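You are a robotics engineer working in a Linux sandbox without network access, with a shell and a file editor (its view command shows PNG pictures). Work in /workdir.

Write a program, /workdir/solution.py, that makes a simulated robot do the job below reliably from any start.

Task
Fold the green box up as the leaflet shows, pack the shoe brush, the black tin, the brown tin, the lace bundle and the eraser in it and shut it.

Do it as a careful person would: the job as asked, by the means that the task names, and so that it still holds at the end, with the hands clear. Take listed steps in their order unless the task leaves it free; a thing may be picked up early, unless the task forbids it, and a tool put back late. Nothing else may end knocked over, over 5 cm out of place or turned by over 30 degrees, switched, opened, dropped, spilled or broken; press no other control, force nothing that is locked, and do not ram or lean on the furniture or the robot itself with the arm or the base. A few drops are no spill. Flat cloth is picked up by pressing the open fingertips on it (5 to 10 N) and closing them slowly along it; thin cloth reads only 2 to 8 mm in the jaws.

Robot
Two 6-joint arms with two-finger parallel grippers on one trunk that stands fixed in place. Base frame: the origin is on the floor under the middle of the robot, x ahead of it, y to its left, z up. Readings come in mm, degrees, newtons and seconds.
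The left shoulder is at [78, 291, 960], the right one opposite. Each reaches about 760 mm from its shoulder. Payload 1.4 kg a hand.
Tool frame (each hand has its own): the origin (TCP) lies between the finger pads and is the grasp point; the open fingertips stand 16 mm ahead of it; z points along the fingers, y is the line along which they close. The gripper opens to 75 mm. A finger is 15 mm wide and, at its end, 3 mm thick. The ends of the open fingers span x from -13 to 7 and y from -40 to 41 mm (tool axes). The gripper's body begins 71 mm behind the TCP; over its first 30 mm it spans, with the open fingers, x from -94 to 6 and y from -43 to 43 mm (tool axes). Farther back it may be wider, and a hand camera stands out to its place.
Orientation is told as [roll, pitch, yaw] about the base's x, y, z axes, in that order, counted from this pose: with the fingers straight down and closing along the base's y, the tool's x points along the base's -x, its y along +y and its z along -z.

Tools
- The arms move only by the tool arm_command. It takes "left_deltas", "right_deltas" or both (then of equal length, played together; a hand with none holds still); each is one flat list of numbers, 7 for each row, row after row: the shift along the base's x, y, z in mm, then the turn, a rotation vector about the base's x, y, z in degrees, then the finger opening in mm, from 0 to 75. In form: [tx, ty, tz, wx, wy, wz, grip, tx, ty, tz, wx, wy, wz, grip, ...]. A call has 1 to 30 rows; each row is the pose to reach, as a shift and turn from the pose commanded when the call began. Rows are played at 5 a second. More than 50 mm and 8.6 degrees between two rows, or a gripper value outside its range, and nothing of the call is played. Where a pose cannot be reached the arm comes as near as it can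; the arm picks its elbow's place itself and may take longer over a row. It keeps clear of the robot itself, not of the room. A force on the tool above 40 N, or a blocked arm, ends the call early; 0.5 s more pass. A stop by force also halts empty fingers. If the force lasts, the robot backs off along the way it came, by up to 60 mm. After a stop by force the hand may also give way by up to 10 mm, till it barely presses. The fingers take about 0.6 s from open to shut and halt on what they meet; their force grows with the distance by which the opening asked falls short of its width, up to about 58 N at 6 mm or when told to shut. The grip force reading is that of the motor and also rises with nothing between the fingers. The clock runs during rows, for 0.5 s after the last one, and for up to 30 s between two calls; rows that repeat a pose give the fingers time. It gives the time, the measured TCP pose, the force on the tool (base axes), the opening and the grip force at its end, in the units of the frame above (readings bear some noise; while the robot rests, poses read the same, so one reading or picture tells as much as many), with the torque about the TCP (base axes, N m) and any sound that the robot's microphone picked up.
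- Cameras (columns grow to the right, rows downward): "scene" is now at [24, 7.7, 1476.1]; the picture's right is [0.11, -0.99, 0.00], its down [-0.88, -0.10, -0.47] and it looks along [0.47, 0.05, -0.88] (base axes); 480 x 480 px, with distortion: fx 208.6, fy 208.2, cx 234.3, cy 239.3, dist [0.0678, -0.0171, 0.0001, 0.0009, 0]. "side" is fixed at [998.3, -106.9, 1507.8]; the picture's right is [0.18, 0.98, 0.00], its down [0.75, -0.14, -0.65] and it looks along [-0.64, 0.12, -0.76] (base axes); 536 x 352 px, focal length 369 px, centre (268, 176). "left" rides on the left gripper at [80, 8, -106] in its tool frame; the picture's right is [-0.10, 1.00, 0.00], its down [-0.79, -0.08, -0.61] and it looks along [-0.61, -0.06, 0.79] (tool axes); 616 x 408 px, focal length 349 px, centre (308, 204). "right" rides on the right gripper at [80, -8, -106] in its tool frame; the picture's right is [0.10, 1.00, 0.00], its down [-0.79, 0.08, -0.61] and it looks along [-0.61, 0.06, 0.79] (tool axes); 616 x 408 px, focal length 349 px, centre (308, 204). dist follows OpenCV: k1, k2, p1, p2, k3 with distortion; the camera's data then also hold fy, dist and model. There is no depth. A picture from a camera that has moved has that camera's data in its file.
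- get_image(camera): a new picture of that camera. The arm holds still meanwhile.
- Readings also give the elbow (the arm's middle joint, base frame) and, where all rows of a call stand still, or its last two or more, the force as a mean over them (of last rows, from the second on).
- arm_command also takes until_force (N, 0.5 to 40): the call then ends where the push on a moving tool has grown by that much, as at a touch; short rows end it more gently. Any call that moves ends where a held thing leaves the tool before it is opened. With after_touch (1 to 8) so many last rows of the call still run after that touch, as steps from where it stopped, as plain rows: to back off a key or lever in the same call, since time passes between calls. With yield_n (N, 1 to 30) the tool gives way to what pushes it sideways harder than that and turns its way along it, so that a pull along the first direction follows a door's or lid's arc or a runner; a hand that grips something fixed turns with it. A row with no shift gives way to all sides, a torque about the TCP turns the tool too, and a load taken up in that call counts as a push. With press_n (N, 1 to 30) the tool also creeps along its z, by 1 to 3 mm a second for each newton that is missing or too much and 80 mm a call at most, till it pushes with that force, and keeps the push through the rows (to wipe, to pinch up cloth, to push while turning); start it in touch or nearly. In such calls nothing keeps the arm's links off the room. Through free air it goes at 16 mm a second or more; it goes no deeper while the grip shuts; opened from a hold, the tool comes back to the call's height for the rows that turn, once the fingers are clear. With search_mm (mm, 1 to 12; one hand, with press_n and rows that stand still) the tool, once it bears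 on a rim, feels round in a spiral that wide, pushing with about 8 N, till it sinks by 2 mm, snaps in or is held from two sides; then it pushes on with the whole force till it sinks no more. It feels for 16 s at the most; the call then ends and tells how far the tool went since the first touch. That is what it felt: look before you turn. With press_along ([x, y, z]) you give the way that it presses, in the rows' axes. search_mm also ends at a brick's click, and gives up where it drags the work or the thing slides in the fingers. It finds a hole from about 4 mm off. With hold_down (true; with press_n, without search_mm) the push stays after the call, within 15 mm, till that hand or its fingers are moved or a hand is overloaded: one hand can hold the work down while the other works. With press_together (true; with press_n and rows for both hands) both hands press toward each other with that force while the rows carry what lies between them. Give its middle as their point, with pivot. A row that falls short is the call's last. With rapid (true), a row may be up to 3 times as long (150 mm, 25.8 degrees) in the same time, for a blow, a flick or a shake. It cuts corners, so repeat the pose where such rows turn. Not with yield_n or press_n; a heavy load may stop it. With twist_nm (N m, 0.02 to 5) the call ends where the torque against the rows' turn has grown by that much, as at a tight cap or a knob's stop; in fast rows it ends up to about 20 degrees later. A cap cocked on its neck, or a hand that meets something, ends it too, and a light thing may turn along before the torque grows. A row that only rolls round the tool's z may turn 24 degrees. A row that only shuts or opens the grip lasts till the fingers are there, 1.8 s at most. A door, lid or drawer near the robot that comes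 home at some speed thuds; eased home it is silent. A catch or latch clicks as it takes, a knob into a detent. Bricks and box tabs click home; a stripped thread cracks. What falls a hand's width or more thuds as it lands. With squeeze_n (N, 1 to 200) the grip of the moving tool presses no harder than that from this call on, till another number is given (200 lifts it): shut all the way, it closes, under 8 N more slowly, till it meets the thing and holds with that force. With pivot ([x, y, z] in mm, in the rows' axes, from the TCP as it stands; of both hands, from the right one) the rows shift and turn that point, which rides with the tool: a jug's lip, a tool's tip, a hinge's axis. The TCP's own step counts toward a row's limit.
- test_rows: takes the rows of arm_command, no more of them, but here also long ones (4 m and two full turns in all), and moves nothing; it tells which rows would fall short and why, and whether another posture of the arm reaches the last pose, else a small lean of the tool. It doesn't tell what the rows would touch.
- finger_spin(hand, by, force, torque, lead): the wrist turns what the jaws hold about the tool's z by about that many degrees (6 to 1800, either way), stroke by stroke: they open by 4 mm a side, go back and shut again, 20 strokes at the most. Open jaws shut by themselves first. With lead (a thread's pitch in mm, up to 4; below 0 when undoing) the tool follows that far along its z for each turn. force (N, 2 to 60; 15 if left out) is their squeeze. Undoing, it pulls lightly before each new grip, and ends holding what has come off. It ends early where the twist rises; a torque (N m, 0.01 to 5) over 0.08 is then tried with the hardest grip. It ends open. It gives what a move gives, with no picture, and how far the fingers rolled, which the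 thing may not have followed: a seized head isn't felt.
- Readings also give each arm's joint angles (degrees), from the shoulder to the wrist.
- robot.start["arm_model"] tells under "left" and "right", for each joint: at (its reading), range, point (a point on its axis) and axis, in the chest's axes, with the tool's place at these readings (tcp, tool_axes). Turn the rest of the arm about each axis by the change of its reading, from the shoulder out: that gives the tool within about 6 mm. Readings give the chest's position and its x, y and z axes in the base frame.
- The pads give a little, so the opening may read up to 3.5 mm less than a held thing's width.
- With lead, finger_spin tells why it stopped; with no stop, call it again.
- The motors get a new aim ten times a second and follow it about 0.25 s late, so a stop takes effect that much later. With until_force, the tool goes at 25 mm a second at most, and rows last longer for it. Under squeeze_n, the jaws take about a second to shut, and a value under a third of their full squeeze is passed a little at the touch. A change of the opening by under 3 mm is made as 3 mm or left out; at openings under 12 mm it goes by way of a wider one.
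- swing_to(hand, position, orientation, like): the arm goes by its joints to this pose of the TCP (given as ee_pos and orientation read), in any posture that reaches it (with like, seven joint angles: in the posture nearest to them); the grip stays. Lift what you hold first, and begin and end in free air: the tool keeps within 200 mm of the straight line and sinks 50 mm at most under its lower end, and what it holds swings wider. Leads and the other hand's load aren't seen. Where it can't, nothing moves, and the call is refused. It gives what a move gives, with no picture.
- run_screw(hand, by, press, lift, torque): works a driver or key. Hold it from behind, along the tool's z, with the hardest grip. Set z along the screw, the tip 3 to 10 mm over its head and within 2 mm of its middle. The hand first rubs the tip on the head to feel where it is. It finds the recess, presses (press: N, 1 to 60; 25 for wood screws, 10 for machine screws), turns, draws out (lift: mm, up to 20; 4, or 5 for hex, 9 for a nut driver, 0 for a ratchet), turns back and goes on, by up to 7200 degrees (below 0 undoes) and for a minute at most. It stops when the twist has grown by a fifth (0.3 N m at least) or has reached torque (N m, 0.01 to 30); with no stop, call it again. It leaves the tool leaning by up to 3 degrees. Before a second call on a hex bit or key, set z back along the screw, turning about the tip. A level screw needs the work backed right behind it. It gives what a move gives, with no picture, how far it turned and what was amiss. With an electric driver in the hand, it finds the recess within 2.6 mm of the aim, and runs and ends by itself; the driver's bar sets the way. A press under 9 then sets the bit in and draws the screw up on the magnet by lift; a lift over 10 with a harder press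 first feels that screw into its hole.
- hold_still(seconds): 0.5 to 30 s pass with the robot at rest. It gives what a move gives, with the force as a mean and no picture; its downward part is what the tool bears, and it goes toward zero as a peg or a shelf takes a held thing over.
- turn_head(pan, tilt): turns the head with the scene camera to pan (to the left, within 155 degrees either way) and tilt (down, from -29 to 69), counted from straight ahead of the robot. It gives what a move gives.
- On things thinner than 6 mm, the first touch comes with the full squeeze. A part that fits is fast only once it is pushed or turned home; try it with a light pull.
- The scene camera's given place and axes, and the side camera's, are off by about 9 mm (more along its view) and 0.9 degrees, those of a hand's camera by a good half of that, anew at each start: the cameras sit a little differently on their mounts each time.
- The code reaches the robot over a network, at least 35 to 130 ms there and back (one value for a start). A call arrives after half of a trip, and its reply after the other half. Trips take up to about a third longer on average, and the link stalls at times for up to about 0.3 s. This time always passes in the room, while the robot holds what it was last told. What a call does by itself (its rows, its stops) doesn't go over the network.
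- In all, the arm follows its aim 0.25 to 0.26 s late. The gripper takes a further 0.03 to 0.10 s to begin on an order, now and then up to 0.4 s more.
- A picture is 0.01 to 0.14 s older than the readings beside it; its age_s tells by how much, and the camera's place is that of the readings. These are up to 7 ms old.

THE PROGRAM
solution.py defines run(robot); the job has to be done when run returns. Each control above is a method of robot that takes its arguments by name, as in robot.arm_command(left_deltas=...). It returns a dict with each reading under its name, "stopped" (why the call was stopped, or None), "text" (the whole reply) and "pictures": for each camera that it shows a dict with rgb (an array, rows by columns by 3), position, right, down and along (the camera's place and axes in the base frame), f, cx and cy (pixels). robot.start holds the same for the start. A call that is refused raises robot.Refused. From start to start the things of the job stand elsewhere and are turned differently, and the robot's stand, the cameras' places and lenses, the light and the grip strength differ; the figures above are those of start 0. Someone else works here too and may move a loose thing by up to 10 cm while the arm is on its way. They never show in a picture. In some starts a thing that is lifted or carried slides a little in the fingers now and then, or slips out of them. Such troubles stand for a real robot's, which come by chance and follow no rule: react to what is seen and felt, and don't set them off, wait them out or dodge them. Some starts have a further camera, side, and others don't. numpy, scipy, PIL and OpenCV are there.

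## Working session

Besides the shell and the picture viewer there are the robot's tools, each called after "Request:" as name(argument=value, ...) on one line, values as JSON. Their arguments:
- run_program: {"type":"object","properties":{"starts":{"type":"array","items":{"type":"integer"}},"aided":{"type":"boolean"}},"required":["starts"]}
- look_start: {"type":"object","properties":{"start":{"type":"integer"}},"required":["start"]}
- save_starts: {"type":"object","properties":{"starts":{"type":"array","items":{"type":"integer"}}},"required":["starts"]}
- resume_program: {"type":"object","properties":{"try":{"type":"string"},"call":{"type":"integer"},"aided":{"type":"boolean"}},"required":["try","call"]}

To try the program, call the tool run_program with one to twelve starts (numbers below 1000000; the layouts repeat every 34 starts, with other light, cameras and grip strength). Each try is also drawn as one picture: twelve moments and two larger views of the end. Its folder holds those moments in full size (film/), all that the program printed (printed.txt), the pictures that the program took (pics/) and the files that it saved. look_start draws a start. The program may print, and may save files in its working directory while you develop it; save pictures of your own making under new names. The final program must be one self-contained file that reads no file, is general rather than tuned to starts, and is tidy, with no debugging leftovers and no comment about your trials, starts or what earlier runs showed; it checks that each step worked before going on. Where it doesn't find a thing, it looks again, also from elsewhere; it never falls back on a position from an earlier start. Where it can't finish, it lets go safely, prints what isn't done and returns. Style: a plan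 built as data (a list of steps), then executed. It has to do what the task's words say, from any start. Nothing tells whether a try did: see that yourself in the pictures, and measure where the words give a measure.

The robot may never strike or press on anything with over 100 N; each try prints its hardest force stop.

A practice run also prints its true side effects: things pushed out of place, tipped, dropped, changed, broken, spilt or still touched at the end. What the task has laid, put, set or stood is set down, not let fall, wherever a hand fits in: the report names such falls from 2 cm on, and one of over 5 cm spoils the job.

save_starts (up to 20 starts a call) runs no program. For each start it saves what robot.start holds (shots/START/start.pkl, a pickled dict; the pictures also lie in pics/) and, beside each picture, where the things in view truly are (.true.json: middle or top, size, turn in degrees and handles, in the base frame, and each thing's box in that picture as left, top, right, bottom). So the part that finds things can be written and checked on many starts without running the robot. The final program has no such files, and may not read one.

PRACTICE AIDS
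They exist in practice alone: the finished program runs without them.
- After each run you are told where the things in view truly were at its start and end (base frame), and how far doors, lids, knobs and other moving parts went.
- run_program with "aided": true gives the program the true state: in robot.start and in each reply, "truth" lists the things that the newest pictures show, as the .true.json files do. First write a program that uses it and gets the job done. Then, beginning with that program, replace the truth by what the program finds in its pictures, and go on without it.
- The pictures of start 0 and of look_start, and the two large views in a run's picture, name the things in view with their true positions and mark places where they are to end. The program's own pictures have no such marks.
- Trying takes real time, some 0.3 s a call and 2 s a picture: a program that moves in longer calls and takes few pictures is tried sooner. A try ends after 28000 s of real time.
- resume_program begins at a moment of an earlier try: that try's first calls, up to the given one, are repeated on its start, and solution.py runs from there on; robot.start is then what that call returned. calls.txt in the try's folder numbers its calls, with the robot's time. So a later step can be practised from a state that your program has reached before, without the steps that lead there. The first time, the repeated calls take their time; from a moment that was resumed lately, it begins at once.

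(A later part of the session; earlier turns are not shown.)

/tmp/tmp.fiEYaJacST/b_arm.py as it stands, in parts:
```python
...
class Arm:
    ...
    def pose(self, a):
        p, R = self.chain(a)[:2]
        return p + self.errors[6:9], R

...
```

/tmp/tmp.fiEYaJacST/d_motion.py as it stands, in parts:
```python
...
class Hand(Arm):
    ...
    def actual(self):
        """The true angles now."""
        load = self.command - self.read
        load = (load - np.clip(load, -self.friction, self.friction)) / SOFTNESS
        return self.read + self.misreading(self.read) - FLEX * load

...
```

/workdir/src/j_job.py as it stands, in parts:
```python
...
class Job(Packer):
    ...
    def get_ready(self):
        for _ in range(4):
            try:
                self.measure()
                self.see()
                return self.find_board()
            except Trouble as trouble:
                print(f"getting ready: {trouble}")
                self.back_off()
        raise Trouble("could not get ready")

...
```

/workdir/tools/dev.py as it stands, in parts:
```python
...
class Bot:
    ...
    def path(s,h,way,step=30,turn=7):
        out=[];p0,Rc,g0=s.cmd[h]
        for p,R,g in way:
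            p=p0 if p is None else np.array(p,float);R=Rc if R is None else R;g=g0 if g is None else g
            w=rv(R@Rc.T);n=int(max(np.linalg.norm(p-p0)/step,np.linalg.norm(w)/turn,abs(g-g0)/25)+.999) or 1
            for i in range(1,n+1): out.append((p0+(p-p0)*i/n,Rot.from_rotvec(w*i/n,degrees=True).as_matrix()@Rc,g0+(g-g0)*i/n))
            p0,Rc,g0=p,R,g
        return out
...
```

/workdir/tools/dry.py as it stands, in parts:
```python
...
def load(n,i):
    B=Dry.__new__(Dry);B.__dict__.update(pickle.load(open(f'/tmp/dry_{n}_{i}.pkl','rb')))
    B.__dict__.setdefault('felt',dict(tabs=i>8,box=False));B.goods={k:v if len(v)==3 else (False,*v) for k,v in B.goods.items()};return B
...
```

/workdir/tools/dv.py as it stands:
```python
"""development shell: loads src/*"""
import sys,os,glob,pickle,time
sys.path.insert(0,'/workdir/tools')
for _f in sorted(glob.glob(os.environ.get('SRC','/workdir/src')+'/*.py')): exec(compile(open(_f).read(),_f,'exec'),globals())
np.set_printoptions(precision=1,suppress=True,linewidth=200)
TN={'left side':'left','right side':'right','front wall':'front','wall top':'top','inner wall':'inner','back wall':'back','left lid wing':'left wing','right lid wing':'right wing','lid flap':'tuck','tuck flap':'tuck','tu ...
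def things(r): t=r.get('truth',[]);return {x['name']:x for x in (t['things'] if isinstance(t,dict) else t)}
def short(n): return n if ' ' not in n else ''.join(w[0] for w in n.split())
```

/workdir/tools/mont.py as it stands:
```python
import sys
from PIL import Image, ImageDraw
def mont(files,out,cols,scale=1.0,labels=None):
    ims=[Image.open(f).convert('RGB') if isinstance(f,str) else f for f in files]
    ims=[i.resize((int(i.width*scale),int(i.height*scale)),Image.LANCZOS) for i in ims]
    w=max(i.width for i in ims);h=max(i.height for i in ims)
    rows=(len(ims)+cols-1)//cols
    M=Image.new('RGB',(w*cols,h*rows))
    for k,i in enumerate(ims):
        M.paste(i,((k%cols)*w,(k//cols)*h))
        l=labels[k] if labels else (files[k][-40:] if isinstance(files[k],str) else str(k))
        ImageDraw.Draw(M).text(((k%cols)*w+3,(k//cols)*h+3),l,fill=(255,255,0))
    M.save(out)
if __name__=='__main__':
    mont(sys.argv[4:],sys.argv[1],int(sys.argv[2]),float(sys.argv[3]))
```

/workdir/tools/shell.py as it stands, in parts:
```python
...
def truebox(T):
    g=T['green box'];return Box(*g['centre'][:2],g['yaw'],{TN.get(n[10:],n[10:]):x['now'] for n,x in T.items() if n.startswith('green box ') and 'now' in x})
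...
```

```bash
cd /workdir; cat src/b_arm.py | head -120; ls runs/083_start7 | head -50
```

```text
# ---------------------------------------------------------------- the arms

SOFTNESS = np.array([.716, .716, .716, 5.2, 5.2, 5.2])   # a joint's give, degrees per N m
FLEX = np.array([.05, .05, .03, .3, .3, .1])             # give that the motors do not read
PLAY = np.array([0, 0, 0, .15, .15, .3])
TIP = np.array([0, 0, 16.])
# Balls that cover the hand (x, y, z, radius); a finger's y counts from its pad.
FINGER_BALLS = np.array([[0, 1, 11, 6], [-3, 2, 0, 9], [-4, 4, -15, 11], [-23, 3, -15, 10], [-3, 10, -35, 12],
                         [-48, 5, -35, 12], [-3, 17, -57, 12], [-45, 16, -57, 15], [-85, 17, -57, 13]], float)
BODY_BALLS = np.array([[-12, 24, -86, 16], [-12, -24, -86, 16], [-78, 20, -86, 18], [-78, -20, -86, 18],
                       [-44, 0, -120, 29], [-44, 0, -155, 31], [83, 0, -121, 16], [55, 0, -118, 9], [22, 0, -118, 9]], float)
RADII = np.r_[np.repeat(FINGER_BALLS[:, 3], 2), BODY_BALLS[:, 3], 29, 31, 31, 48, 41, 36, 44, 55, 66, 40, 40, 40]


def hand_balls(p, R, grip):
    grip = np.broadcast_to(grip, p.shape[:-1])[..., None, None]
    sides = np.tile([[1, 1, 1], [1, -1, 1]], (len(FINGER_BALLS), 1))
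    fingers = (np.repeat(FINGER_BALLS[:, :3], 2, 0) + grip / 2 * Y) * sides
    return p[..., None, :] + np.concatenate([fingers, BODY_BALLS[:, :3] + 0 * grip], -2) @ np.swapaxes(R, -1, -2)


def finger_rim():
    """Points along the edges of one finger whose pad lies at y = 0."""
    edges = [[(6.5, 2.3, 16), (6.5, 6, -2), (6.5, 13, -25), (6.5, 25, -52)], [(6.5, 0, 16), (6.5, 0, -52)],
             [(-6, 2.3, 16), (-64, 6, -42), (-94, 25, -52)], [(-6, 0, 16), (-64, 0, -42), (-94, 0, -52)]]
    return np.concatenate([np.linspace(a, b, int(norm(np.subtract(b, a)) / 1.5)) for e in edges for a, b in zip(e, e[1:])])


RIM = finger_rim()


def fingers(grip):
    return np.r_[RIM + grip / 2 * Y, (RIM + grip / 2 * Y) * [1, -1, 1]]


def lowest(R, points):
    """The middle of those points of the tool that would touch a table first."""
    height = points @ R[2]
    return points[height < height.min() + .3].mean(0)


PRESSES = np.array([leaning(lean, toward, roll) for lean in (0, 15, 28, 40, 52)
                    for toward in range(0, 360, 30 if lean else 360) for roll in range(0, 360, 30)])
PRESS_TIPS = np.array([lowest(R, fingers(0)) for R in PRESSES])


def tool_pose(reply, name):
    turn = Rotation.from_euler("xyz", reply[name + "_orientation"], degrees=True)
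    return np.array(reply[name + "_ee_pos"]), turn.as_matrix() * [-1, 1, -1]


def camera_pose(data):
    return np.array(data["position"], float), rot(rotvec(np.array([data["right"], data["down"], data["along"]]).T))


class Arm:
    """Kinematics of one arm in the angles azimuth, shoulder, elbow, wrist pitch, wrist swing and roll.

    The motors' readings differ from the true angles; `errors` holds the joints' offsets (0:6), the shift of
    the arm's foot (6:9), of its camera (9:12), the camera's turn (12:15), and extra flex and play (15:27).
    """

    def __init__(self, name, start):
        model, used = start["arm_model"][name], [0, 1, 3, 4, 5, 6]
        origin, axes = np.array(start["chest position"]), np.array(start["chest axes"])
        point, axis = np.array(model["point"])[used] @ axes + origin, np.array(model["axis"])[used] @ axes
        tcp, R = model["tcp"] @ axes + origin, rot(rotvec((model["tool_axes"] @ axes).T))
        wrist = point[5] + R[:, 2] * dot(point[4] - point[5], R[:, 2])
        self.name = name
        self.foot = np.r_[point[0, :2], point[1, 2]]
        self.lengths = norm(np.diff([self.foot, *point[1:4], wrist], axis=0))
        self.wrist = (wrist - tcp) @ R
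        now = self.angles(tcp, R)
        sign = np.sign(dot(self.chain(now)[3], axis))[:, None]
        spans = np.array(model["range"])[used] - np.array(model["at"])[used, None]
        self.low, self.high = np.sort(now[:, None] + sign * spans).T
        self.errors = np.zeros(27)
        (p, R), (eye, view) = tool_pose(start, name), camera_pose(start["pictures"][name])
        self.mount = (eye - p) @ R, R.T @ view

    def chain(self, a):
        """The tool's place and axes, and a point and the axis of each joint."""
        o = np.zeros_like(a[..., 0])
        out, across = np.stack([cos(a[..., 0]), sin(a[..., 0]), o], -1), np.stack([-sin(a[..., 0]), cos(a[..., 0]), o], -1)
        points, pitch = [self.foot + 0 * out, self.foot + self.lengths[0] * out], o
        for i in (1, 2, 3):
            pitch = pitch + a[..., i]
            link = cos(pitch)[..., None] * out - sin(pitch)[..., None] * Z
            points.append(points[-1] + self.lengths[i] * link)
        swing = sin(pitch)[..., None] * out + cos(pitch)[..., None] * Z
        z = cos(a[..., 4:5]) * link + sin(a[..., 4:5]) * across
        side = cos(a[..., 4:5]) * across - sin(a[..., 4:5]) * link
        c, s = cos(a[..., 5:]), sin(a[..., 5:])
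        R = np.stack([s * side - c * swing, c * side + s * swing, z], -1)
        return (points[4] - R @ self.wrist, R, np.stack(points + points[-1:], -2),
                np.stack([Z + 0 * out, across, across, across, swing, z], -2))

    def angles(self, p, R):
        """The angles for a pose of the tool, NaN where it is too far."""
        w, z = p + R @ self.wrist - self.foot, R[..., 2]
        azimuth = atan2(w[..., 1], w[..., 0])
        o = np.zeros_like(azimuth)
        out, across = np.stack([cos(azimuth), sin(azimuth), o], -1), np.stack([-sin(azimuth), cos(azimuth), o], -1)
        swing, pitch = np.degrees(np.arcsin(np.clip(dot(z, across), -1, 1))), atan2(-z[..., 2], dot(z, out))
        offset, upper, fore, link = self.lengths
        r, down = dot(w, out) - offset - link * cos(pitch), -w[..., 2] - link * sin(pitch)
        bend = (r * r + down * down - upper ** 2 - fore ** 2) / (2 * upper * fore)
        elbow = np.degrees(np.arccos(np.where(abs(bend) < 1, bend, np.nan)))
        shoulder = atan2(down, r) - atan2(fore * sin(elbow), upper + fore * cos(elbow))
        along = cos(pitch)[..., None] * out - sin(pitch)[..., None] * Z
        side = cos(swing)[..., None] * across - sin(swing)[..., None] * along
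        roll = atan2(dot(R[..., 1], cross(along, across)), dot(R[..., 1], side))
        return np.stack([azimuth, shoulder, elbow, wrap(pitch - shoulder - elbow), swing, roll], -1)

    def torques(self, a, wrench):
        """The joint torques with which the tool exerts a force and a moment about the TCP."""
        p, _, points, axes = self.chain(a)
        return dot(axes, cross((p[..., None, :] - points) / 1000, wrench[..., None, :3]) + wrench[..., None, 3:])

    def weight(self, a):
calls.txt
detail.txt
film
film.png
log.txt
pics
printed.txt
rec.pkl
solution.py
state_0.pkl
state_1.pkl
state_10.pkl
state_11.pkl
state_12.pkl
state_13.pkl
state_14.pkl
state_15.pkl
state_16.pkl
state_17.pkl
state_18.pkl
state_19.pkl
state_2.pkl
state_20.pkl
state_3.pkl
state_4.pkl
state_5.pkl
state_6.pkl
state_7.pkl
state_8.pkl
state_9.pkl
stop_729.pkl
```

```bash
cd /workdir; cat tools/rep.py; cat > tools/t.py <<'E'
import sys;sys.path.insert(0,'/workdir/tools')
from shell import *
for run,first in (('083_start7',858),('083_start20',835),('083_start24',978),('083_start8',898),('083_start29',1023),('083_start30',822),('083_start6',1162)):
    d=pickle.load(open(f'runs/{run}/rec.pkl','rb'));print(run)
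    n=0
    for i,l in enumerate(d['log']):
        if l['call']>first and l['camera']=='scene':
            T=l['T'];t=truebox(T);q=lambda p:((np.array(p)-t.origin)@t.R).round(0)
            h=max(l['hands'],key=lambda h:h.opening);b=Box(*l['box'][0])
            p,R=h.pose(h.actual());tips=[((p+R@np.array([0,s*h.opening/2,16])-b.origin)@b.R).round(0) for s in(1,-1)]
            print(i,l['call'],{k:round(t.folds[k]) for k in('back','lid','tuck')},'lid c',q(T['green box lid']['centre']),'tuck c',q(T['green box tuck']['centre']) if 'green box tuck' in T else None,'tips',*tips)
            n+=1
            if n>5:break
E
./py tools/t.py
```

```text
"""offline replay of recorded pictures"""
from shell import *
from mont import mont
from PIL import Image
import json
class Rep:
    def __init__(s,run,base=None,state=None):
        s.dir=glob.glob(f'/workdir/runs/{run}')[0];s.r=pickle.load(open(s.dir+'/rec.pkl','rb'));s.start=(pickle.load(open(f'/workdir/runs/{base}/rec.pkl','rb')) if base else s.r)['start'];s.log=s.r['log'];s.B=Job(s)
        st=sorted(glob.glob(s.dir+'/state_*.pkl'))
        if st:
            d=pickle.load(open(st[0],'rb'))
            for k in ('table','room','board','woods','furniture','head_place'): setattr(s.B,k,d[k])
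        s.files=[f for f in sorted(glob.glob(s.dir+'/pics/*.png'),key=lambda f:int(os.path.basename(f).split('_')[0])) if not os.path.basename(f).startswith('000')][-len(s.log):]
    def index(s,n): return [int(os.path.basename(f).split('_')[0]) for f in s.files].index(n)
    def get_image(s,camera):
        f=s.files[s.i];d=json.load(open(f[:-3]+'json'));d['rgb']=np.array(Image.open(f).convert('RGB'));s.i+=1;return dict(pictures={camera:d})
    def goto(s,i):
        s.i=i;B=s.B;e=s.log[i];B.hands=B.left,B.right=copy.deepcopy(e['hands']);B.head=e['head'];B.box=e['box'] and Box(*e['box'][0],e['box'][1]);B.goods=dict(e['goods']);return B
    def pic(s,i): return s.goto(i).picture(s.log[i]['camera'])
    def box(s,i): return truebox(s.log[i]['T'])
def draw(P,box,reach=4,wire=False):
    im=np.uint8(255*(P.rgb/255)**.8*(.6+.4*P.clear[...,None])).copy();_,_,px,nn=P.visible(box);off=P.edges(box,reach)[0]
    if wire:
        for n,p in PANELS.items():
            c=box.on(n,np.concatenate([np.linspace(a,b,12) for a,b in zip(p[3],np.roll(p[3],-1,0))]));c=c[(c-P.eye)@P.axes[:,2]>30]
            for q in P.pixels(c): cv2.circle(im,tuple(np.int32(np.clip(q,-999,1999))),1,(255,255,255),-1)
    for p,o in zip(px,off): cv2.circle(im,tuple(np.int32(p*8+.5)),9,(255,0,0) if abs(o)<2 else (255,255,0) if abs(o)<99 else (0,200,255),-1,shift=3)
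    return Image.fromarray(im)
083_start7
286 862 {'back': 38, 'lid': 32, 'tuck': 64} lid c [  1. 164. 115.] tuck c None tips [  6. 200. 155.] [  7. 129. 181.]
287 865 {'back': 38, 'lid': 64, 'tuck': 64} lid c [-0. 13. 92.] tuck c None tips [ -2. -31. 120.] [  -2. -106.  125.]
288 869 {'back': 38, 'lid': 78, 'tuck': 84} lid c [ 1. 12. 79.] tuck c None tips [ -0. -45. 103.] [  0. -76.  93.]
289 871 {'back': 38, 'lid': 80, 'tuck': 75} lid c [ 1. 11. 74.] tuck c None tips [  1. -55.  97.] [  1. -82.  83.]
290 875 {'back': 38, 'lid': 49, 'tuck': 55} lid c [ -1. 110. 128.] tuck c None tips [-25. 106. 262.] [-24.  32. 252.]
293 880 {'back': 38, 'lid': 49, 'tuck': 55} lid c [ -1. 110. 128.] tuck c None tips [ -94. -144.  280.] [ -55. -193.  238.]
083_start20
278 839 {'back': 37, 'lid': 30, 'tuck': 64} lid c [  0. 169. 113.] tuck c None tips [-42. 206. 153.] [-42. 137. 178.]
279 842 {'back': 37, 'lid': 64, 'tuck': 64} lid c [ 0. 13. 93.] tuck c None tips [-49. -33. 121.] [ -49. -107.  127.]
280 846 {'back': 37, 'lid': 77, 'tuck': 84} lid c [ 0. 12. 80.] tuck c None tips [-47. -44. 105.] [-47. -76.  95.]
281 848 {'back': 37, 'lid': 79, 'tuck': 83} lid c [-0. 11. 76.] tuck c None tips [-47. -53.  98.] [-47. -79.  84.]
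282 852 {'back': 37, 'lid': 48, 'tuck': 61} lid c [ -0. 113. 128.] tuck c None tips [-72. 105. 260.] [-72.  31. 250.]
285 857 {'back': 50, 'lid': 48, 'tuck': 61} lid c [ -0. 113. 128.] tuck c None tips [-58. 200. 249.] [-126.  172.  233.]
083_start24
320 982 {'back': 34, 'lid': 30, 'tuck': 65} lid c [ -0. 174. 109.] tuck c None tips [-41. 212. 149.] [-41. 141. 174.]
321 985 {'back': 34, 'lid': 64, 'tuck': 65} lid c [-0. 14. 92.] tuck c None tips [-48. -32. 120.] [ -48. -106.  125.]
322 990 {'back': 34, 'lid': 78, 'tuck': 80} lid c [ 0. 12. 79.] tuck c None tips [-47. -46. 103.] [-47. -76.  94.]
323 992 {'back': 34, 'lid': 79, 'tuck': 80} lid c [-0. 10. 76.] tuck c None tips [-47. -53.  99.] [-47. -80.  85.]
324 996 {'back': 34, 'lid': 49, 'tuck': 61} lid c [ -0. 111. 128.] tuck c None tips [-72. 106. 260.] [-72.  32. 250.]
327 1003 {'back': 34, 'lid': 49, 'tuck': 61} lid c [ -0. 111. 128.] tuck c None tips [-111.  192.  322.] [-165.  210.  274.]
083_start8
303 902 {'back': 37, 'lid': 31, 'tuck': 76} lid c [  1. 166. 114.] tuck c None tips [ 60. 210. 155.] [ 60. 136. 161.]
304 905 {'back': 37, 'lid': 64, 'tuck': 76} lid c [ 0. 13. 93.] tuck c None tips [ 49. -30. 118.] [  49. -105.  123.]
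305 909 {'back': 37, 'lid': 74, 'tuck': 101} lid c [-0. 12. 81.] tuck c None tips [ 50. -41. 104.] [ 50. -74.  92.]
306 911 {'back': 37, 'lid': 89, 'tuck': 101} lid c [ 0.  7. 60.] tuck c None tips [ 50. -52.  68.] [ 51. -77.  54.]
307 913 {'back': 37, 'lid': 93, 'tuck': 87} lid c [-1.  6. 51.] tuck c None tips [ 43. -42.  54.] [ 43. -94.  64.]
308 915 {'back': 37, 'lid': 93, 'tuck': 87} lid c [-1.  6. 51.] tuck c None tips [ 43. -41.  55.] [ 43. -94.  65.]
083_start29
362 1027 {'back': 38, 'lid': 30, 'tuck': 76} lid c [ -1. 166. 115.] tuck c None tips [ 60. 209. 156.] [ 60. 134. 162.]
363 1030 {'back': 38, 'lid': 64, 'tuck': 76} lid c [-1. 14. 92.] tuck c None tips [ 49. -31. 118.] [  49. -106.  123.]
364 1036 {'back': 38, 'lid': 73, 'tuck': 119} lid c [-0.  9. 81.] tuck c None tips [ 49. -41. 102.] [ 49. -69.  92.]
365 1038 {'back': 38, 'lid': 90, 'tuck': 117} lid c [ 0.  7. 59.] tuck c None tips [ 49. -48.  66.] [ 49. -74.  52.]
366 1040 {'back': 38, 'lid': 94, 'tuck': 86} lid c [-0.  6. 51.] tuck c None tips [ 43. -40.  55.] [ 43. -92.  65.]
367 1042 {'back': 38, 'lid': 94, 'tuck': 86} lid c [-0.  6. 51.] tuck c None tips [ 43. -40.  55.] [ 43. -93.  65.]
083_start30
279 826 {'back': 37, 'lid': 31, 'tuck': 75} lid c [  1. 166. 114.] tuck c None tips [-42. 203. 154.] [-42. 133. 179.]
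280 829 {'back': 37, 'lid': 62, 'tuck': 75} lid c [ 0. 14. 94.] tuck c None tips [-47. -32. 123.] [ -47. -107.  128.]
281 834 {'back': 37, 'lid': 76, 'tuck': 94} lid c [-0. 12. 81.] tuck c None tips [-49. -44. 106.] [-49. -76.  95.]
282 836 {'back': 37, 'lid': 88, 'tuck': 91} lid c [-0.  8. 62.] tuck c None tips [-49. -52.  73.] [-49. -80.  59.]
283 838 {'back': 37, 'lid': 92, 'tuck': 88} lid c [ 0.  5. 51.] tuck c None tips [-51. -29.  55.] [-51. -83.  63.]
284 840 {'back': 37, 'lid': 92, 'tuck': 88} lid c [ 0.  5. 51.] tuck c None tips [-51. -30.  55.] [-51. -83.  64.]
083_start6
396 1166 {'back': 41, 'lid': 31, 'tuck': 67} lid c [  1. 158. 119.] tuck c None tips [ -1. 187. 159.] [ -1. 116. 182.]
397 1169 {'back': 41, 'lid': 63, 'tuck': 67} lid c [ 0. 13. 93.] tuck c None tips [ -3. -31. 118.] [  -3. -105.  122.]
398 1173 {'back': 41, 'lid': 76, 'tuck': 92} lid c [-1. 13. 81.] tuck c None tips [ -1. -44. 104.] [ -1. -77.  93.]
399 1175 {'back': 41, 'lid': 86, 'tuck': 92} lid c [ 1.  9. 65.] tuck c None tips [  1. -51.  77.] [  1. -79.  62.]
400 1177 {'back': 41, 'lid': 86, 'tuck': 91} lid c [-0.  8. 65.] tuck c None tips [ -2. -37.  74.] [ -2. -90.  83.]
401 1179 {'back': 41, 'lid': 86, 'tuck': 91} lid c [-0.  8. 64.] tuck c None tips [ -2. -37.  74.] [ -1. -90.  83.]
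```

```bash
cd /workdir; ls -dt runs/* | head -60 | tr '\n' ' '; echo; for d in $(grep -l '^20 shut' runs/*/log.txt | grep -v 083_); do echo "== $d"; awk '/^20 shut/{f=1} f' $d | grep -E 'tuck=|lid=|heard' | head -9 | cut -c1-130; done | tail -90
```

```text
runs/083_start7 runs/083_start6 runs/083_start26 runs/083_start24 runs/083_start20 runs/083_start33 runs/083_start29 runs/083_start8 runs/083_start30 runs/083_start14 runs/083_start5 runs/083_start0 runs/082_start8 runs/082_start20 runs/082_start0 runs/082_start7 runs/082_start24 runs/082_start17 runs/082_start12 runs/082_start2 runs/082_start14 runs/082_start10 runs/082_start5 runs/082_start29 runs/081_start7 runs/081_start17 runs/081_start4 runs/081_start1 runs/081_start12 runs/081_start24 runs/081_start5 runs/081_start0 runs/080_start3 runs/079_start3 runs/078_start3 runs/077_start3 runs/076_start12 runs/075_start12 runs/074_start12 runs/073_start2 runs/073_start12 runs/073_start1 runs/072_start3 runs/072_start1 runs/072_start2 runs/072_start12 runs/071_start3 runs/070_start1 runs/070_start2 runs/070_start3 runs/070_start12 runs/069_start1 runs/069_start2 runs/069_start12 runs/068_start0 runs/068_start5 runs/068_start8 runs/068_start14 runs/068_start27 runs/068_start20 
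== runs/081_start1/log.txt
  #885 see 0.90 p276 ~1.6 ~1.6 [411. 222.  23.] e [-14.   2.  -0.] back=88+2 lid=94-3 tuck=86-12 lfe=90-8 rfe=90-10 
== runs/081_start4/log.txt
  #846 see 0.87 p280 ~1.3 ~1.3 [395. 187.  22.] e [-2.  2.  0.] back=88+2 lid=94-3 tuck=86-11 lfe=90-8 rfe=90-10 
== runs/081_start7/log.txt
  #958 see 0.89 p325 ~1.0 ~1.2 [314. 206.  20.] e [ 4. -1. -0.] back=46+2 lid=36-3 
  #978 see 0.86 p331 ~0.8 ~0.9 [299. 190. -18.] e [ 4.  0. -0.] back=46+2 lid=40-2 
  #1002 see 0.82 p337 ~0.9 ~0.9 [291. 232. -24.] e [ 5. -1. -0.] lid=43-1 rbe=-49+130 
  #1026 see 0.93 p343 ~5.0 ~5.0 [288. 238. -24.] e [ 5. -1. -0.] back=86+1 lid=81-1 tuck=92-25 rbe=-48+130 
  #1029 see 0.95 p346 ~5.6 ~5.6 [288. 238. -24.] e [ 6.  1. -0.] back=86+4 lid=81-3 tuck=92-25 
  #1035 see 0.92 p349 ~5.8 ~5.8 [288. 238. -24.] e [ 6.  2. -0.] back=86+3 lid=81-4 tuck=92-25 
  #1040 see 0.91 p352 ~3.7 ~3.6 [288. 238. -24.] e [ 4. -2. -0.] back=86-2 lid=81+3 tuck=92-25 
== runs/082_start0/log.txt
  #883 see 0.88 p283 ~2.1 ~1.1 [441.  88.  77.] e [-7.  3. -0.] tuck=74+5 lfe=90-8 lw=94-0 rw=94-0 
  #929 see 0.87 p296 ~0.8 ~0.9 [431.  35.  62.] e [-7.  3.  0.] back=49+1 lid=54-2 rfe=90-10 
  #934 see 0.90 p299 ~0.5 ~0.5 [431.  35.  62.] e [-8.  4.  0.] back=49+2 lid=54-2 
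  #939 see 0.91 p302 ~2.6 ~2.4 [431.  35.  62.] e [-8.  4.  0.] tuck=21-0 lw=93-0 rw=93-2 
  #995 see 0.88 p322 ~1.2 [449.  67. -32.] e [-4.  5.  0.] tuck=66-4 rfe=90-9 
  #1018 see 0.89 p328 ~1.4 [450.  68. -32.] e [-7.  2.  0.] tuck=68-3 rfe=90-8 
   ! 1036 ['heard: thud, thud, thud, thud']
  #1040 see 0.00 p334 ~15.0 ~15.0 [ 313. -206.   15.] e [328. -12. -53.] back=8+92 lid=70+10 tuck=84-10 lw=94-11 rfe=90-8 TILT 168
== runs/082_start10/log.txt
  #755 see 0.91 p245 ~1.1 ~0.7 [384. 146.   6.] e [1. 6. 1.] tuck=65+1 lw=94-0 
  #781 see 0.91 p252 ~1.4 ~1.4 [381. 149.   5.] e [ 6.  5. -0.] back=88+1 lid=94+0 tuck=86-14 lw=94+8 
== runs/082_start12/log.txt
  #837 see 0.95 p282 ~0.8 ~0.7 [ 382.   65. -152.] e [-2.  1.  1.] tuck=74+2 rw=94+0 
  #878 see 0.94 p295 ~1.8 ~1.8 [395.  66. 117.] e [-5.  2.  1.] lid=94-4 tuck=85-10 
== runs/082_start17/log.txt
  #785 see 0.90 p261 ~2.1 ~1.4 [447.  71.  67.] e [-4. -5.  0.] tuck=72-7 lfe=90-8 lw=94-1 rw=94+2 
  #829 see 0.89 p275 ~1.2 ~1.1 [417. 113. 122.] e [-6. -5.  0.] back=88+1 lid=94-6 tuck=85-19 lfe=90-8 rfe=90-9 
  #834 see 0.79 p278 [417. 113. 122.] e [-4. -8. -0.] tuck=85-19 lfe=90-8 rfe=90-9 
  #850 see 0.79 p281 ~1.0 ~4.4 [417. 113. 122.] e [-5. -6.  0.] back=88+14 lid=94-20 tuck=85-17 lfe=90-8 rfe=90-9 
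  #856 see 0.61 p284 ~0.8 ~0.8 [417. 113. 122.] e [-6. -6.  0.] back=88+15 lid=94-17 rfe=90-9 
  #862 see 0.68 p287 [417. 113. 122.] e [-4. -8.  0.] lid=94-17 tuck=85-19 lfe=90-8 rfe=90-9 
  #875 see 0.83 p290 ~0.9 ~0.8 [417. 112. 122.] e [-5. -6.  0.] lid=94-7 tuck=85-14 lfe=90-8 rfe=90-9 
  #881 see 0.86 p293 [417. 112. 122.] e [-4. -6. -0.] lid=94-8 tuck=85-14 lfe=90-8 rfe=90-9 
  #896 see 0.66 p296 ~1.1 ~1.4 [417. 113. 122.] e [-5. -6.  0.] back=88+15 lid=94-17 tuck=85-16 lfe=90-8 rfe=90-9 
== runs/082_start2/log.txt
  #727 see 0.92 p231 ~2.6 ~1.0 [334.  46.   5.] e [-4.  2. -0.] tuck=69-1 lw=94+3 rw=93-0 
  #771 see 0.83 p244 ~0.8 ~1.0 [362.  37. -30.] e [-2. -1. -1.] back=90-40 lid=42-4 
  #776 see 0.71 p247 ~1.4 ~1.7 [362.  37. -30.] e [-2. -0. -1.] lid=42+12 tuck=85-15 
  #781 see 0.80 p250 [362.  37. -30.] e [-2.  0. -1.] lid=42+12 tuck=85-13 rw=91+8 
  #799 see 0.95 p253 ~1.4 ~1.4 [360.  38. -30.] e [-1. -2. -0.] lid=94-1 tuck=86-12 lw=89+11 
== runs/082_start20/log.txt
  #779 see 0.83 p254 ~0.7 ~0.8 [334.  43. -26.] e [ 2. -1.  0.] tuck=65+1 lw=94+0 rw=95-0 
  #811 see 0.72 p263 ~2.3 ~2.5 [331.  66. -32.] e [ 1. -3. -0.] back=51-3 lid=52+1 
  #817 see 0.76 p266 ~0.7 ~0.8 [331.  66. -32.] e [-1. -1. -0.] lid=52-2 
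  #840 see 0.23 p272 ~2.6 ~2.8 [246. -91. -30.] e [78. 75. 39.] back=11+38 lid=50+14 lw=94-78 rbe=81+8 rw=95-48 
  #845 see 0.29 p275 ~3.0 ~2.7 [246. -91. -30.] e [80. 96. 80.] lid=50+40 lw=94-75 rbe=81+8 rw=95-16 
  #850 see 0.32 p278 ~2.9 ~10.4 [246. -91. -30.] e [33. 42. 82.] front=90-10 top=89-66 inner=90-68 lid=50+34 right=90-40 
  #855 see 0.22 p281 [245. -94. -32.] e [10. 21. 83.] top=89-65 back=19+44 lid=67+23 tuck=82-12 right=89-38 rbe=81-22 
  #861 see 0.35 p284 ~7.3 ~1.9 [239. -99. -37.] e [36. 39. 83.] front=90-10 top=89-66 inner=90-68 back=14+50 lid=50+48 lfe=90-19 r
  #866 see 0.30 p287 ~3.1 ~3.9 [239. -99. -37.] e [50. 44. 79.] front=90-9 top=89-65 inner=90-68 lid=50-24 tuck=73-20 right=89-38 
== runs/082_start24/log.txt
  #837 see 0.87 p270 ~1.0 ~1.2 [422. 226.  40.] e [ 3. -0.  0.] tuck=66-0 lfe=90-9 lw=94-1 rfe=90-10 rw=91+1 
  #905 see 0.84 p293 ~1.3 ~1.4 [366. 266.  32.] e [6. 1. 1.] back=51+3 lid=50-3 lfe=90-8 rfe=90-9 
  #910 see 0.77 p296 ~1.3 ~1.5 [366. 266.  32.] e [5. 2. 1.] back=51-8 lid=50+10 tuck=75-14 lfe=90-8 
  #916 see 0.79 p299 [366. 266.  32.] e [ 5. -0.  0.] lid=50+9 tuck=75-14 rfe=90-10 
  #933 see 0.87 p302 ~1.1 ~1.2 [379. 216.  20.] e [5. 1. 0.] lid=45+1 rfe=90-10 
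  #938 see 0.89 p305 ~0.9 ~0.9 [379. 216.  20.] e [4. 2. 0.] back=45-0 lid=45+1 
  #976 see 0.78 p317 ~1.2 ~1.4 [336. 197. -38.] e [4. 3. 0.] back=48+2 lid=50-2 rfe=90-9 
  #981 see 0.38 p320 ~1.4 ~1.6 [336. 197. -38.] e [26. 15. 89.] lid=50+15 tuck=76-9 lw=89-54 rfe=90-9 
  #987 see 0.46 p323 ~3.2 ~3.6 [336. 197. -38.] e [30. 17. 89.] top=90-69 back=48+31 lid=50+21 tuck=76-93 left=91-37 lbe=88-69 rw=
== runs/082_start7/log.txt
  #925 see 0.92 p306 ~1.4 ~0.7 [328.  96. -20.] e [ 4. -3. -1.] tuck=67+1 lw=94+1 rw=93-1 
  #952 see 0.85 p313 ~1.1 ~1.3 [328. 126. -23.] e [ 5. -0. -0.] lid=50+10 tuck=73-15 
  #957 see 0.42 p316 ~1.2 ~1.5 [328. 126. -23.] e [17. 19. 90.] back=51+29 lid=50+17 tuck=73-53 lw=92+11 
  #962 see 0.37 p319 ~15.0 ~4.8 [328. 126. -23.] e [17. 17. 89.] back=51+28 lid=50+17 tuck=73-64 lw=92-51 rw=92+2 
  #967 see 0.38 p322 ~15.0 ~6.3 [328. 126. -23.] e [18. 17. 89.] back=51+28 lid=50+17 tuck=73-59 lw=92-53 rw=92+2 
  #972 see 0.37 p325 ~15.0 ~4.0 [328. 126. -23.] e [27. 12. 88.] back=51+12 lid=50+41 tuck=73-54 lw=92-40 
  #999 see 0.28 p339 ~6.2 [332. 203.  73.] e [-18.  47.  34.] back=37+28 lid=60+33 left=91-24 lw=92-51 
  #1004 see 0.40 p342 ~15.0 [332. 203.  73.] e [-86.  27.   1.] back=46+31 tuck=74-43 left=91-24 lw=92-42 
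  #1009 see 0.61 p345 ~7.0 [332. 203.  73.] e [ 6. -1. -0.] back=46-22 lid=50+26 tuck=74-44 left=91-24 lw=92-30 
```

```bash
cd /workdir; for d in runs/07[0-9]_* runs/08[0-2]_*; do echo -n "$d: "; tail -1 $d/printed.txt | cut -c1-90 | sed 's/could not//' ; done | awk '{print $1,$(NF-1),$NF}' | tr '\n' ';'; echo; awk '/^8 roll/{f=1} f' runs/083_start0/log.txt | head -50 | cut -c1-170
```

```text
runs/070_start1: t=443 real=760;runs/070_start12: t=374 real=657;runs/070_start2: t=414 real=721;runs/070_start3: t=397 real=693;runs/071_start3: t=261 real=362;runs/072_start1: t=974 real=1292;runs/072_start12: the tool;runs/072_start2: t=783 real=1119;runs/072_start3: t=1716 real=2857;runs/073_start1: t=312 real=425;runs/073_start12: t=372 real=511;runs/073_start2: t=592 real=803;runs/074_start12: t=205 real=38;runs/075_start12: t=253 real=115;runs/076_start12: t=279 real=157;runs/077_start3: t=2154 real=741;runs/078_start3: t=1722 real=166;runs/079_start3: t=1952 real=427;runs/080_start3: tool p;runs/081_start0: t=401 real=498;runs/081_start1: t=1714 real=2506;runs/081_start12: t=1481 real=2252;runs/081_start17: t=2019 real=2981;runs/081_start24: t=1231 real=1858;runs/081_start4: t=1740 real=2619;runs/081_start5: t=1036 real=1557;runs/081_start7: t=2062 real=3186;runs/082_start0: t=2176 real=3776;runs/082_start10: t=1638 real=2868;runs/082_start12: t=1914 real=3293;runs/082_start14: t=1742 real=2868;runs/082_start17: t=1885 real=3412;runs/082_start2: t=1691 real=3048;runs/082_start20: t=2029 real=3827;runs/082_start24: t=2107 real=3810;runs/082_start29: t=1434 real=2486;runs/082_start5: t=1478 real=2834;runs/082_start7: t=2180 real=3806;runs/082_start8: t=2204 real=3800;
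8 roll the front wall over its ears and lock it #583 t=1252 real=2311 cpu=191 rows=3339
roll the front wall over its ears and lock it: the hands find no room to work
roll the front wall over its ears and lock it: the hands find no room to work
  #594 see 0.91 p198 ~1.2 [355.  70. 159.] e [-8.  3.  1.] top=25-13 
roll the front wall over its ears and lock it: the hands find no room to work
  #597 see 0.91 p201 ~1.3 [355.  70. 159.] e [-8.  3.  1.] top=25-13 
roll the front wall over its ears and lock it: the hands find no room to work
roll the front wall over its ears and lock it: the hands find no room to work
  #603 see 0.91 p207 ~1.3 [355.  70. 159.] e [-8.  3.  1.] top=25-13 
roll the front wall over its ears and lock it: the hands find no room to work
roll the front wall over its ears and lock it: the hands find no room to work
roll the front wall over its ears and lock it: the hands find no room to work
stopped at 8: could not roll the front wall over its ears and lock it
```

```bash
cd /workdir; awk '/^10 raise/{f=1} f' runs/083_start5/log.txt | head -70 | cut -c1-170; grep -h "real=" runs/083_start8/log.txt | cut -c1-100
```

```text
10 raise the back wall #429 t=960 real=1923 cpu=156 rows=2660
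  #435 see 0.92 p135 ~2.2 ~2.9 [401. 122.  52.] e [-0. -2.  0.] lbe=92+3 rbe=88+2 
  shift [-88. -76. -17.]
  go r25 [carrying, left, 0, -15, 1] None
  go l8 [carrying, right, 60, 15, -1] None
  #469 see 0.95 p147 ~0.8 [285.  70. -16.] e [-2. -2. -0.] back=30-1 
11 raise the lid #469 t=1055 real=2101 cpu=187 rows=2861
  go l20 [swinging, tuck, (-60, 362), -1, 20, 0, 40] (array([101.5, -60. ]), 500)
  #489 see 0.90 p153 ~1.1 [285.  68. -15.] e [-1. -1. -1.] lid=19-1 
12 fold the right wing in #489 t=1108 real=2195 cpu=191 rows=3014
  shift [ -33.   14. -103.]
  go l30 [carrying, right, 40, 0, 1] None
fold the right wing in: the box is caught on something
  #504 see 0.50 p159 ~1.4 [287.  27. -49.] e [-18.  46. -15.] rw=1-0 TILT 6
  #510 see 0.84 p162 ~1.2 [284.  27. -50.] e [-1.  2.  0.] rw=1+2 
  shift [-29.  52. -76.]
  go l20 [carrying, right, 0, -15, 1] None
  #516 see 0.90 p165 [283.  27. -50.] e [ 0. -2. -1.] 
fold the right wing in: the box is caught on something
  #524 see 0.93 p168 ~1.0 [276.  19. -56.] e [ 1. -3.  1.] front=90-8 rw=1+1 
  shift [-46.  71. -69.]
  go l14 [carrying, right, 40, 0, -1] None
  #530 see 0.81 p171 [276.  19. -56.] e [ 3. -4.  0.] front=90-8 
fold the right wing in: the box is caught on something
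  #539 see 0.87 p174 ~2.5 [271.  12. -62.] e [ 1. -1. -0.] rw=1-1 
  shift [-30.  46. -69.]
  go l9 [carrying, left, 0, 15, -1] None
fold the right wing in: the box is caught on something
  #554 see 0.88 p180 ~2.4 [ 268.    9. -115.] e [ 0. -3.  0.] rw=1+5 
  shift [-32.  24. -15.]
  go r30 [carrying, left, -40, -15, 1] None
fold the right wing in: the hands find no room to work
  #575 see 0.90 p189 ~0.8 [ 261.    7. -120.] e [ 0. -5.  0.] rw=1+0 
  shift [  2.  64. -10.]
  go l30 [carrying, left, -40, -15, -1] None
fold the right wing in: the box is caught on something
  #590 see 0.93 p195 ~1.3 [ 264.   34. -120.] e [ 1. -3.  0.] rw=1+0 
  shift [-16.  30.  -8.]
  go r30 [carrying, left, -40, 0, 1] None
fold the right wing in: the hands find no room to work
  #614 see 0.90 p204 ~1.6 [ 261.   37. -121.] e [ 1. -3.  0.] rw=1-3 
  shift [ -9.  50. -12.]
  go l30 [carrying, left, -40, 0, -1] None
fold the right wing in: the hands find no room to work
  #635 see 0.89 p213 ~0.8 [ 258.   46. -118.] e [ 2. -3. -0.] rw=1+0 
stopped at 12: could not fold the right wing in
0 bend the right side off the table #86 t=201 real=282 cpu=16 rows=724
1 raise the right side #103 t=237 real=343 cpu=17 rows=823
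2 bend the left side off the table #133 t=298 real=456 cpu=27 rows=980
3 raise the left side #165 t=361 real=566 cpu=33 rows=1147
4 fold the right front ear in #202 t=450 real=741 cpu=54 rows=1372
5 fold the left front ear in #272 t=602 real=992 cpu=69 rows=1758
6 fold the right back ear in #291 t=650 real=1097 cpu=73 rows=1890
7 raise the front wall #327 t=733 real=1273 cpu=87 rows=2103
8 roll the front wall over its ears and lock it #378 t=857 real=1525 cpu=119 rows=2403
9 fold the left back ear in #426 t=964 real=1733 cpu=139 rows=2707
10 raise the back wall #463 t=1052 real=1888 cpu=151 rows=2942
11 raise the lid #486 t=1105 real=1982 cpu=163 rows=3060
12 fold the right wing in #505 t=1160 real=2071 cpu=167 rows=3228
13 fold the left wing in #593 t=1350 real=2405 cpu=190 rows=3760
14 fold the tuck in #668 t=1517 real=2694 cpu=205 rows=4245
15 pack the shoe brush #704 t=1603 real=2837 cpu=214 rows=4499
16 pack the black tin #751 t=1701 real=2994 cpu=240 rows=4728
17 pack the brown tin #779 t=1752 real=3071 cpu=242 rows=4897
18 pack the lace bundle #808 t=1797 real=3132 cpu=244 rows=5036
19 pack the eraser #835 t=1840 real=3194 cpu=246 rows=5172
20 shut the lid #863 t=1886 real=3263 cpu=247 rows=5324
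```

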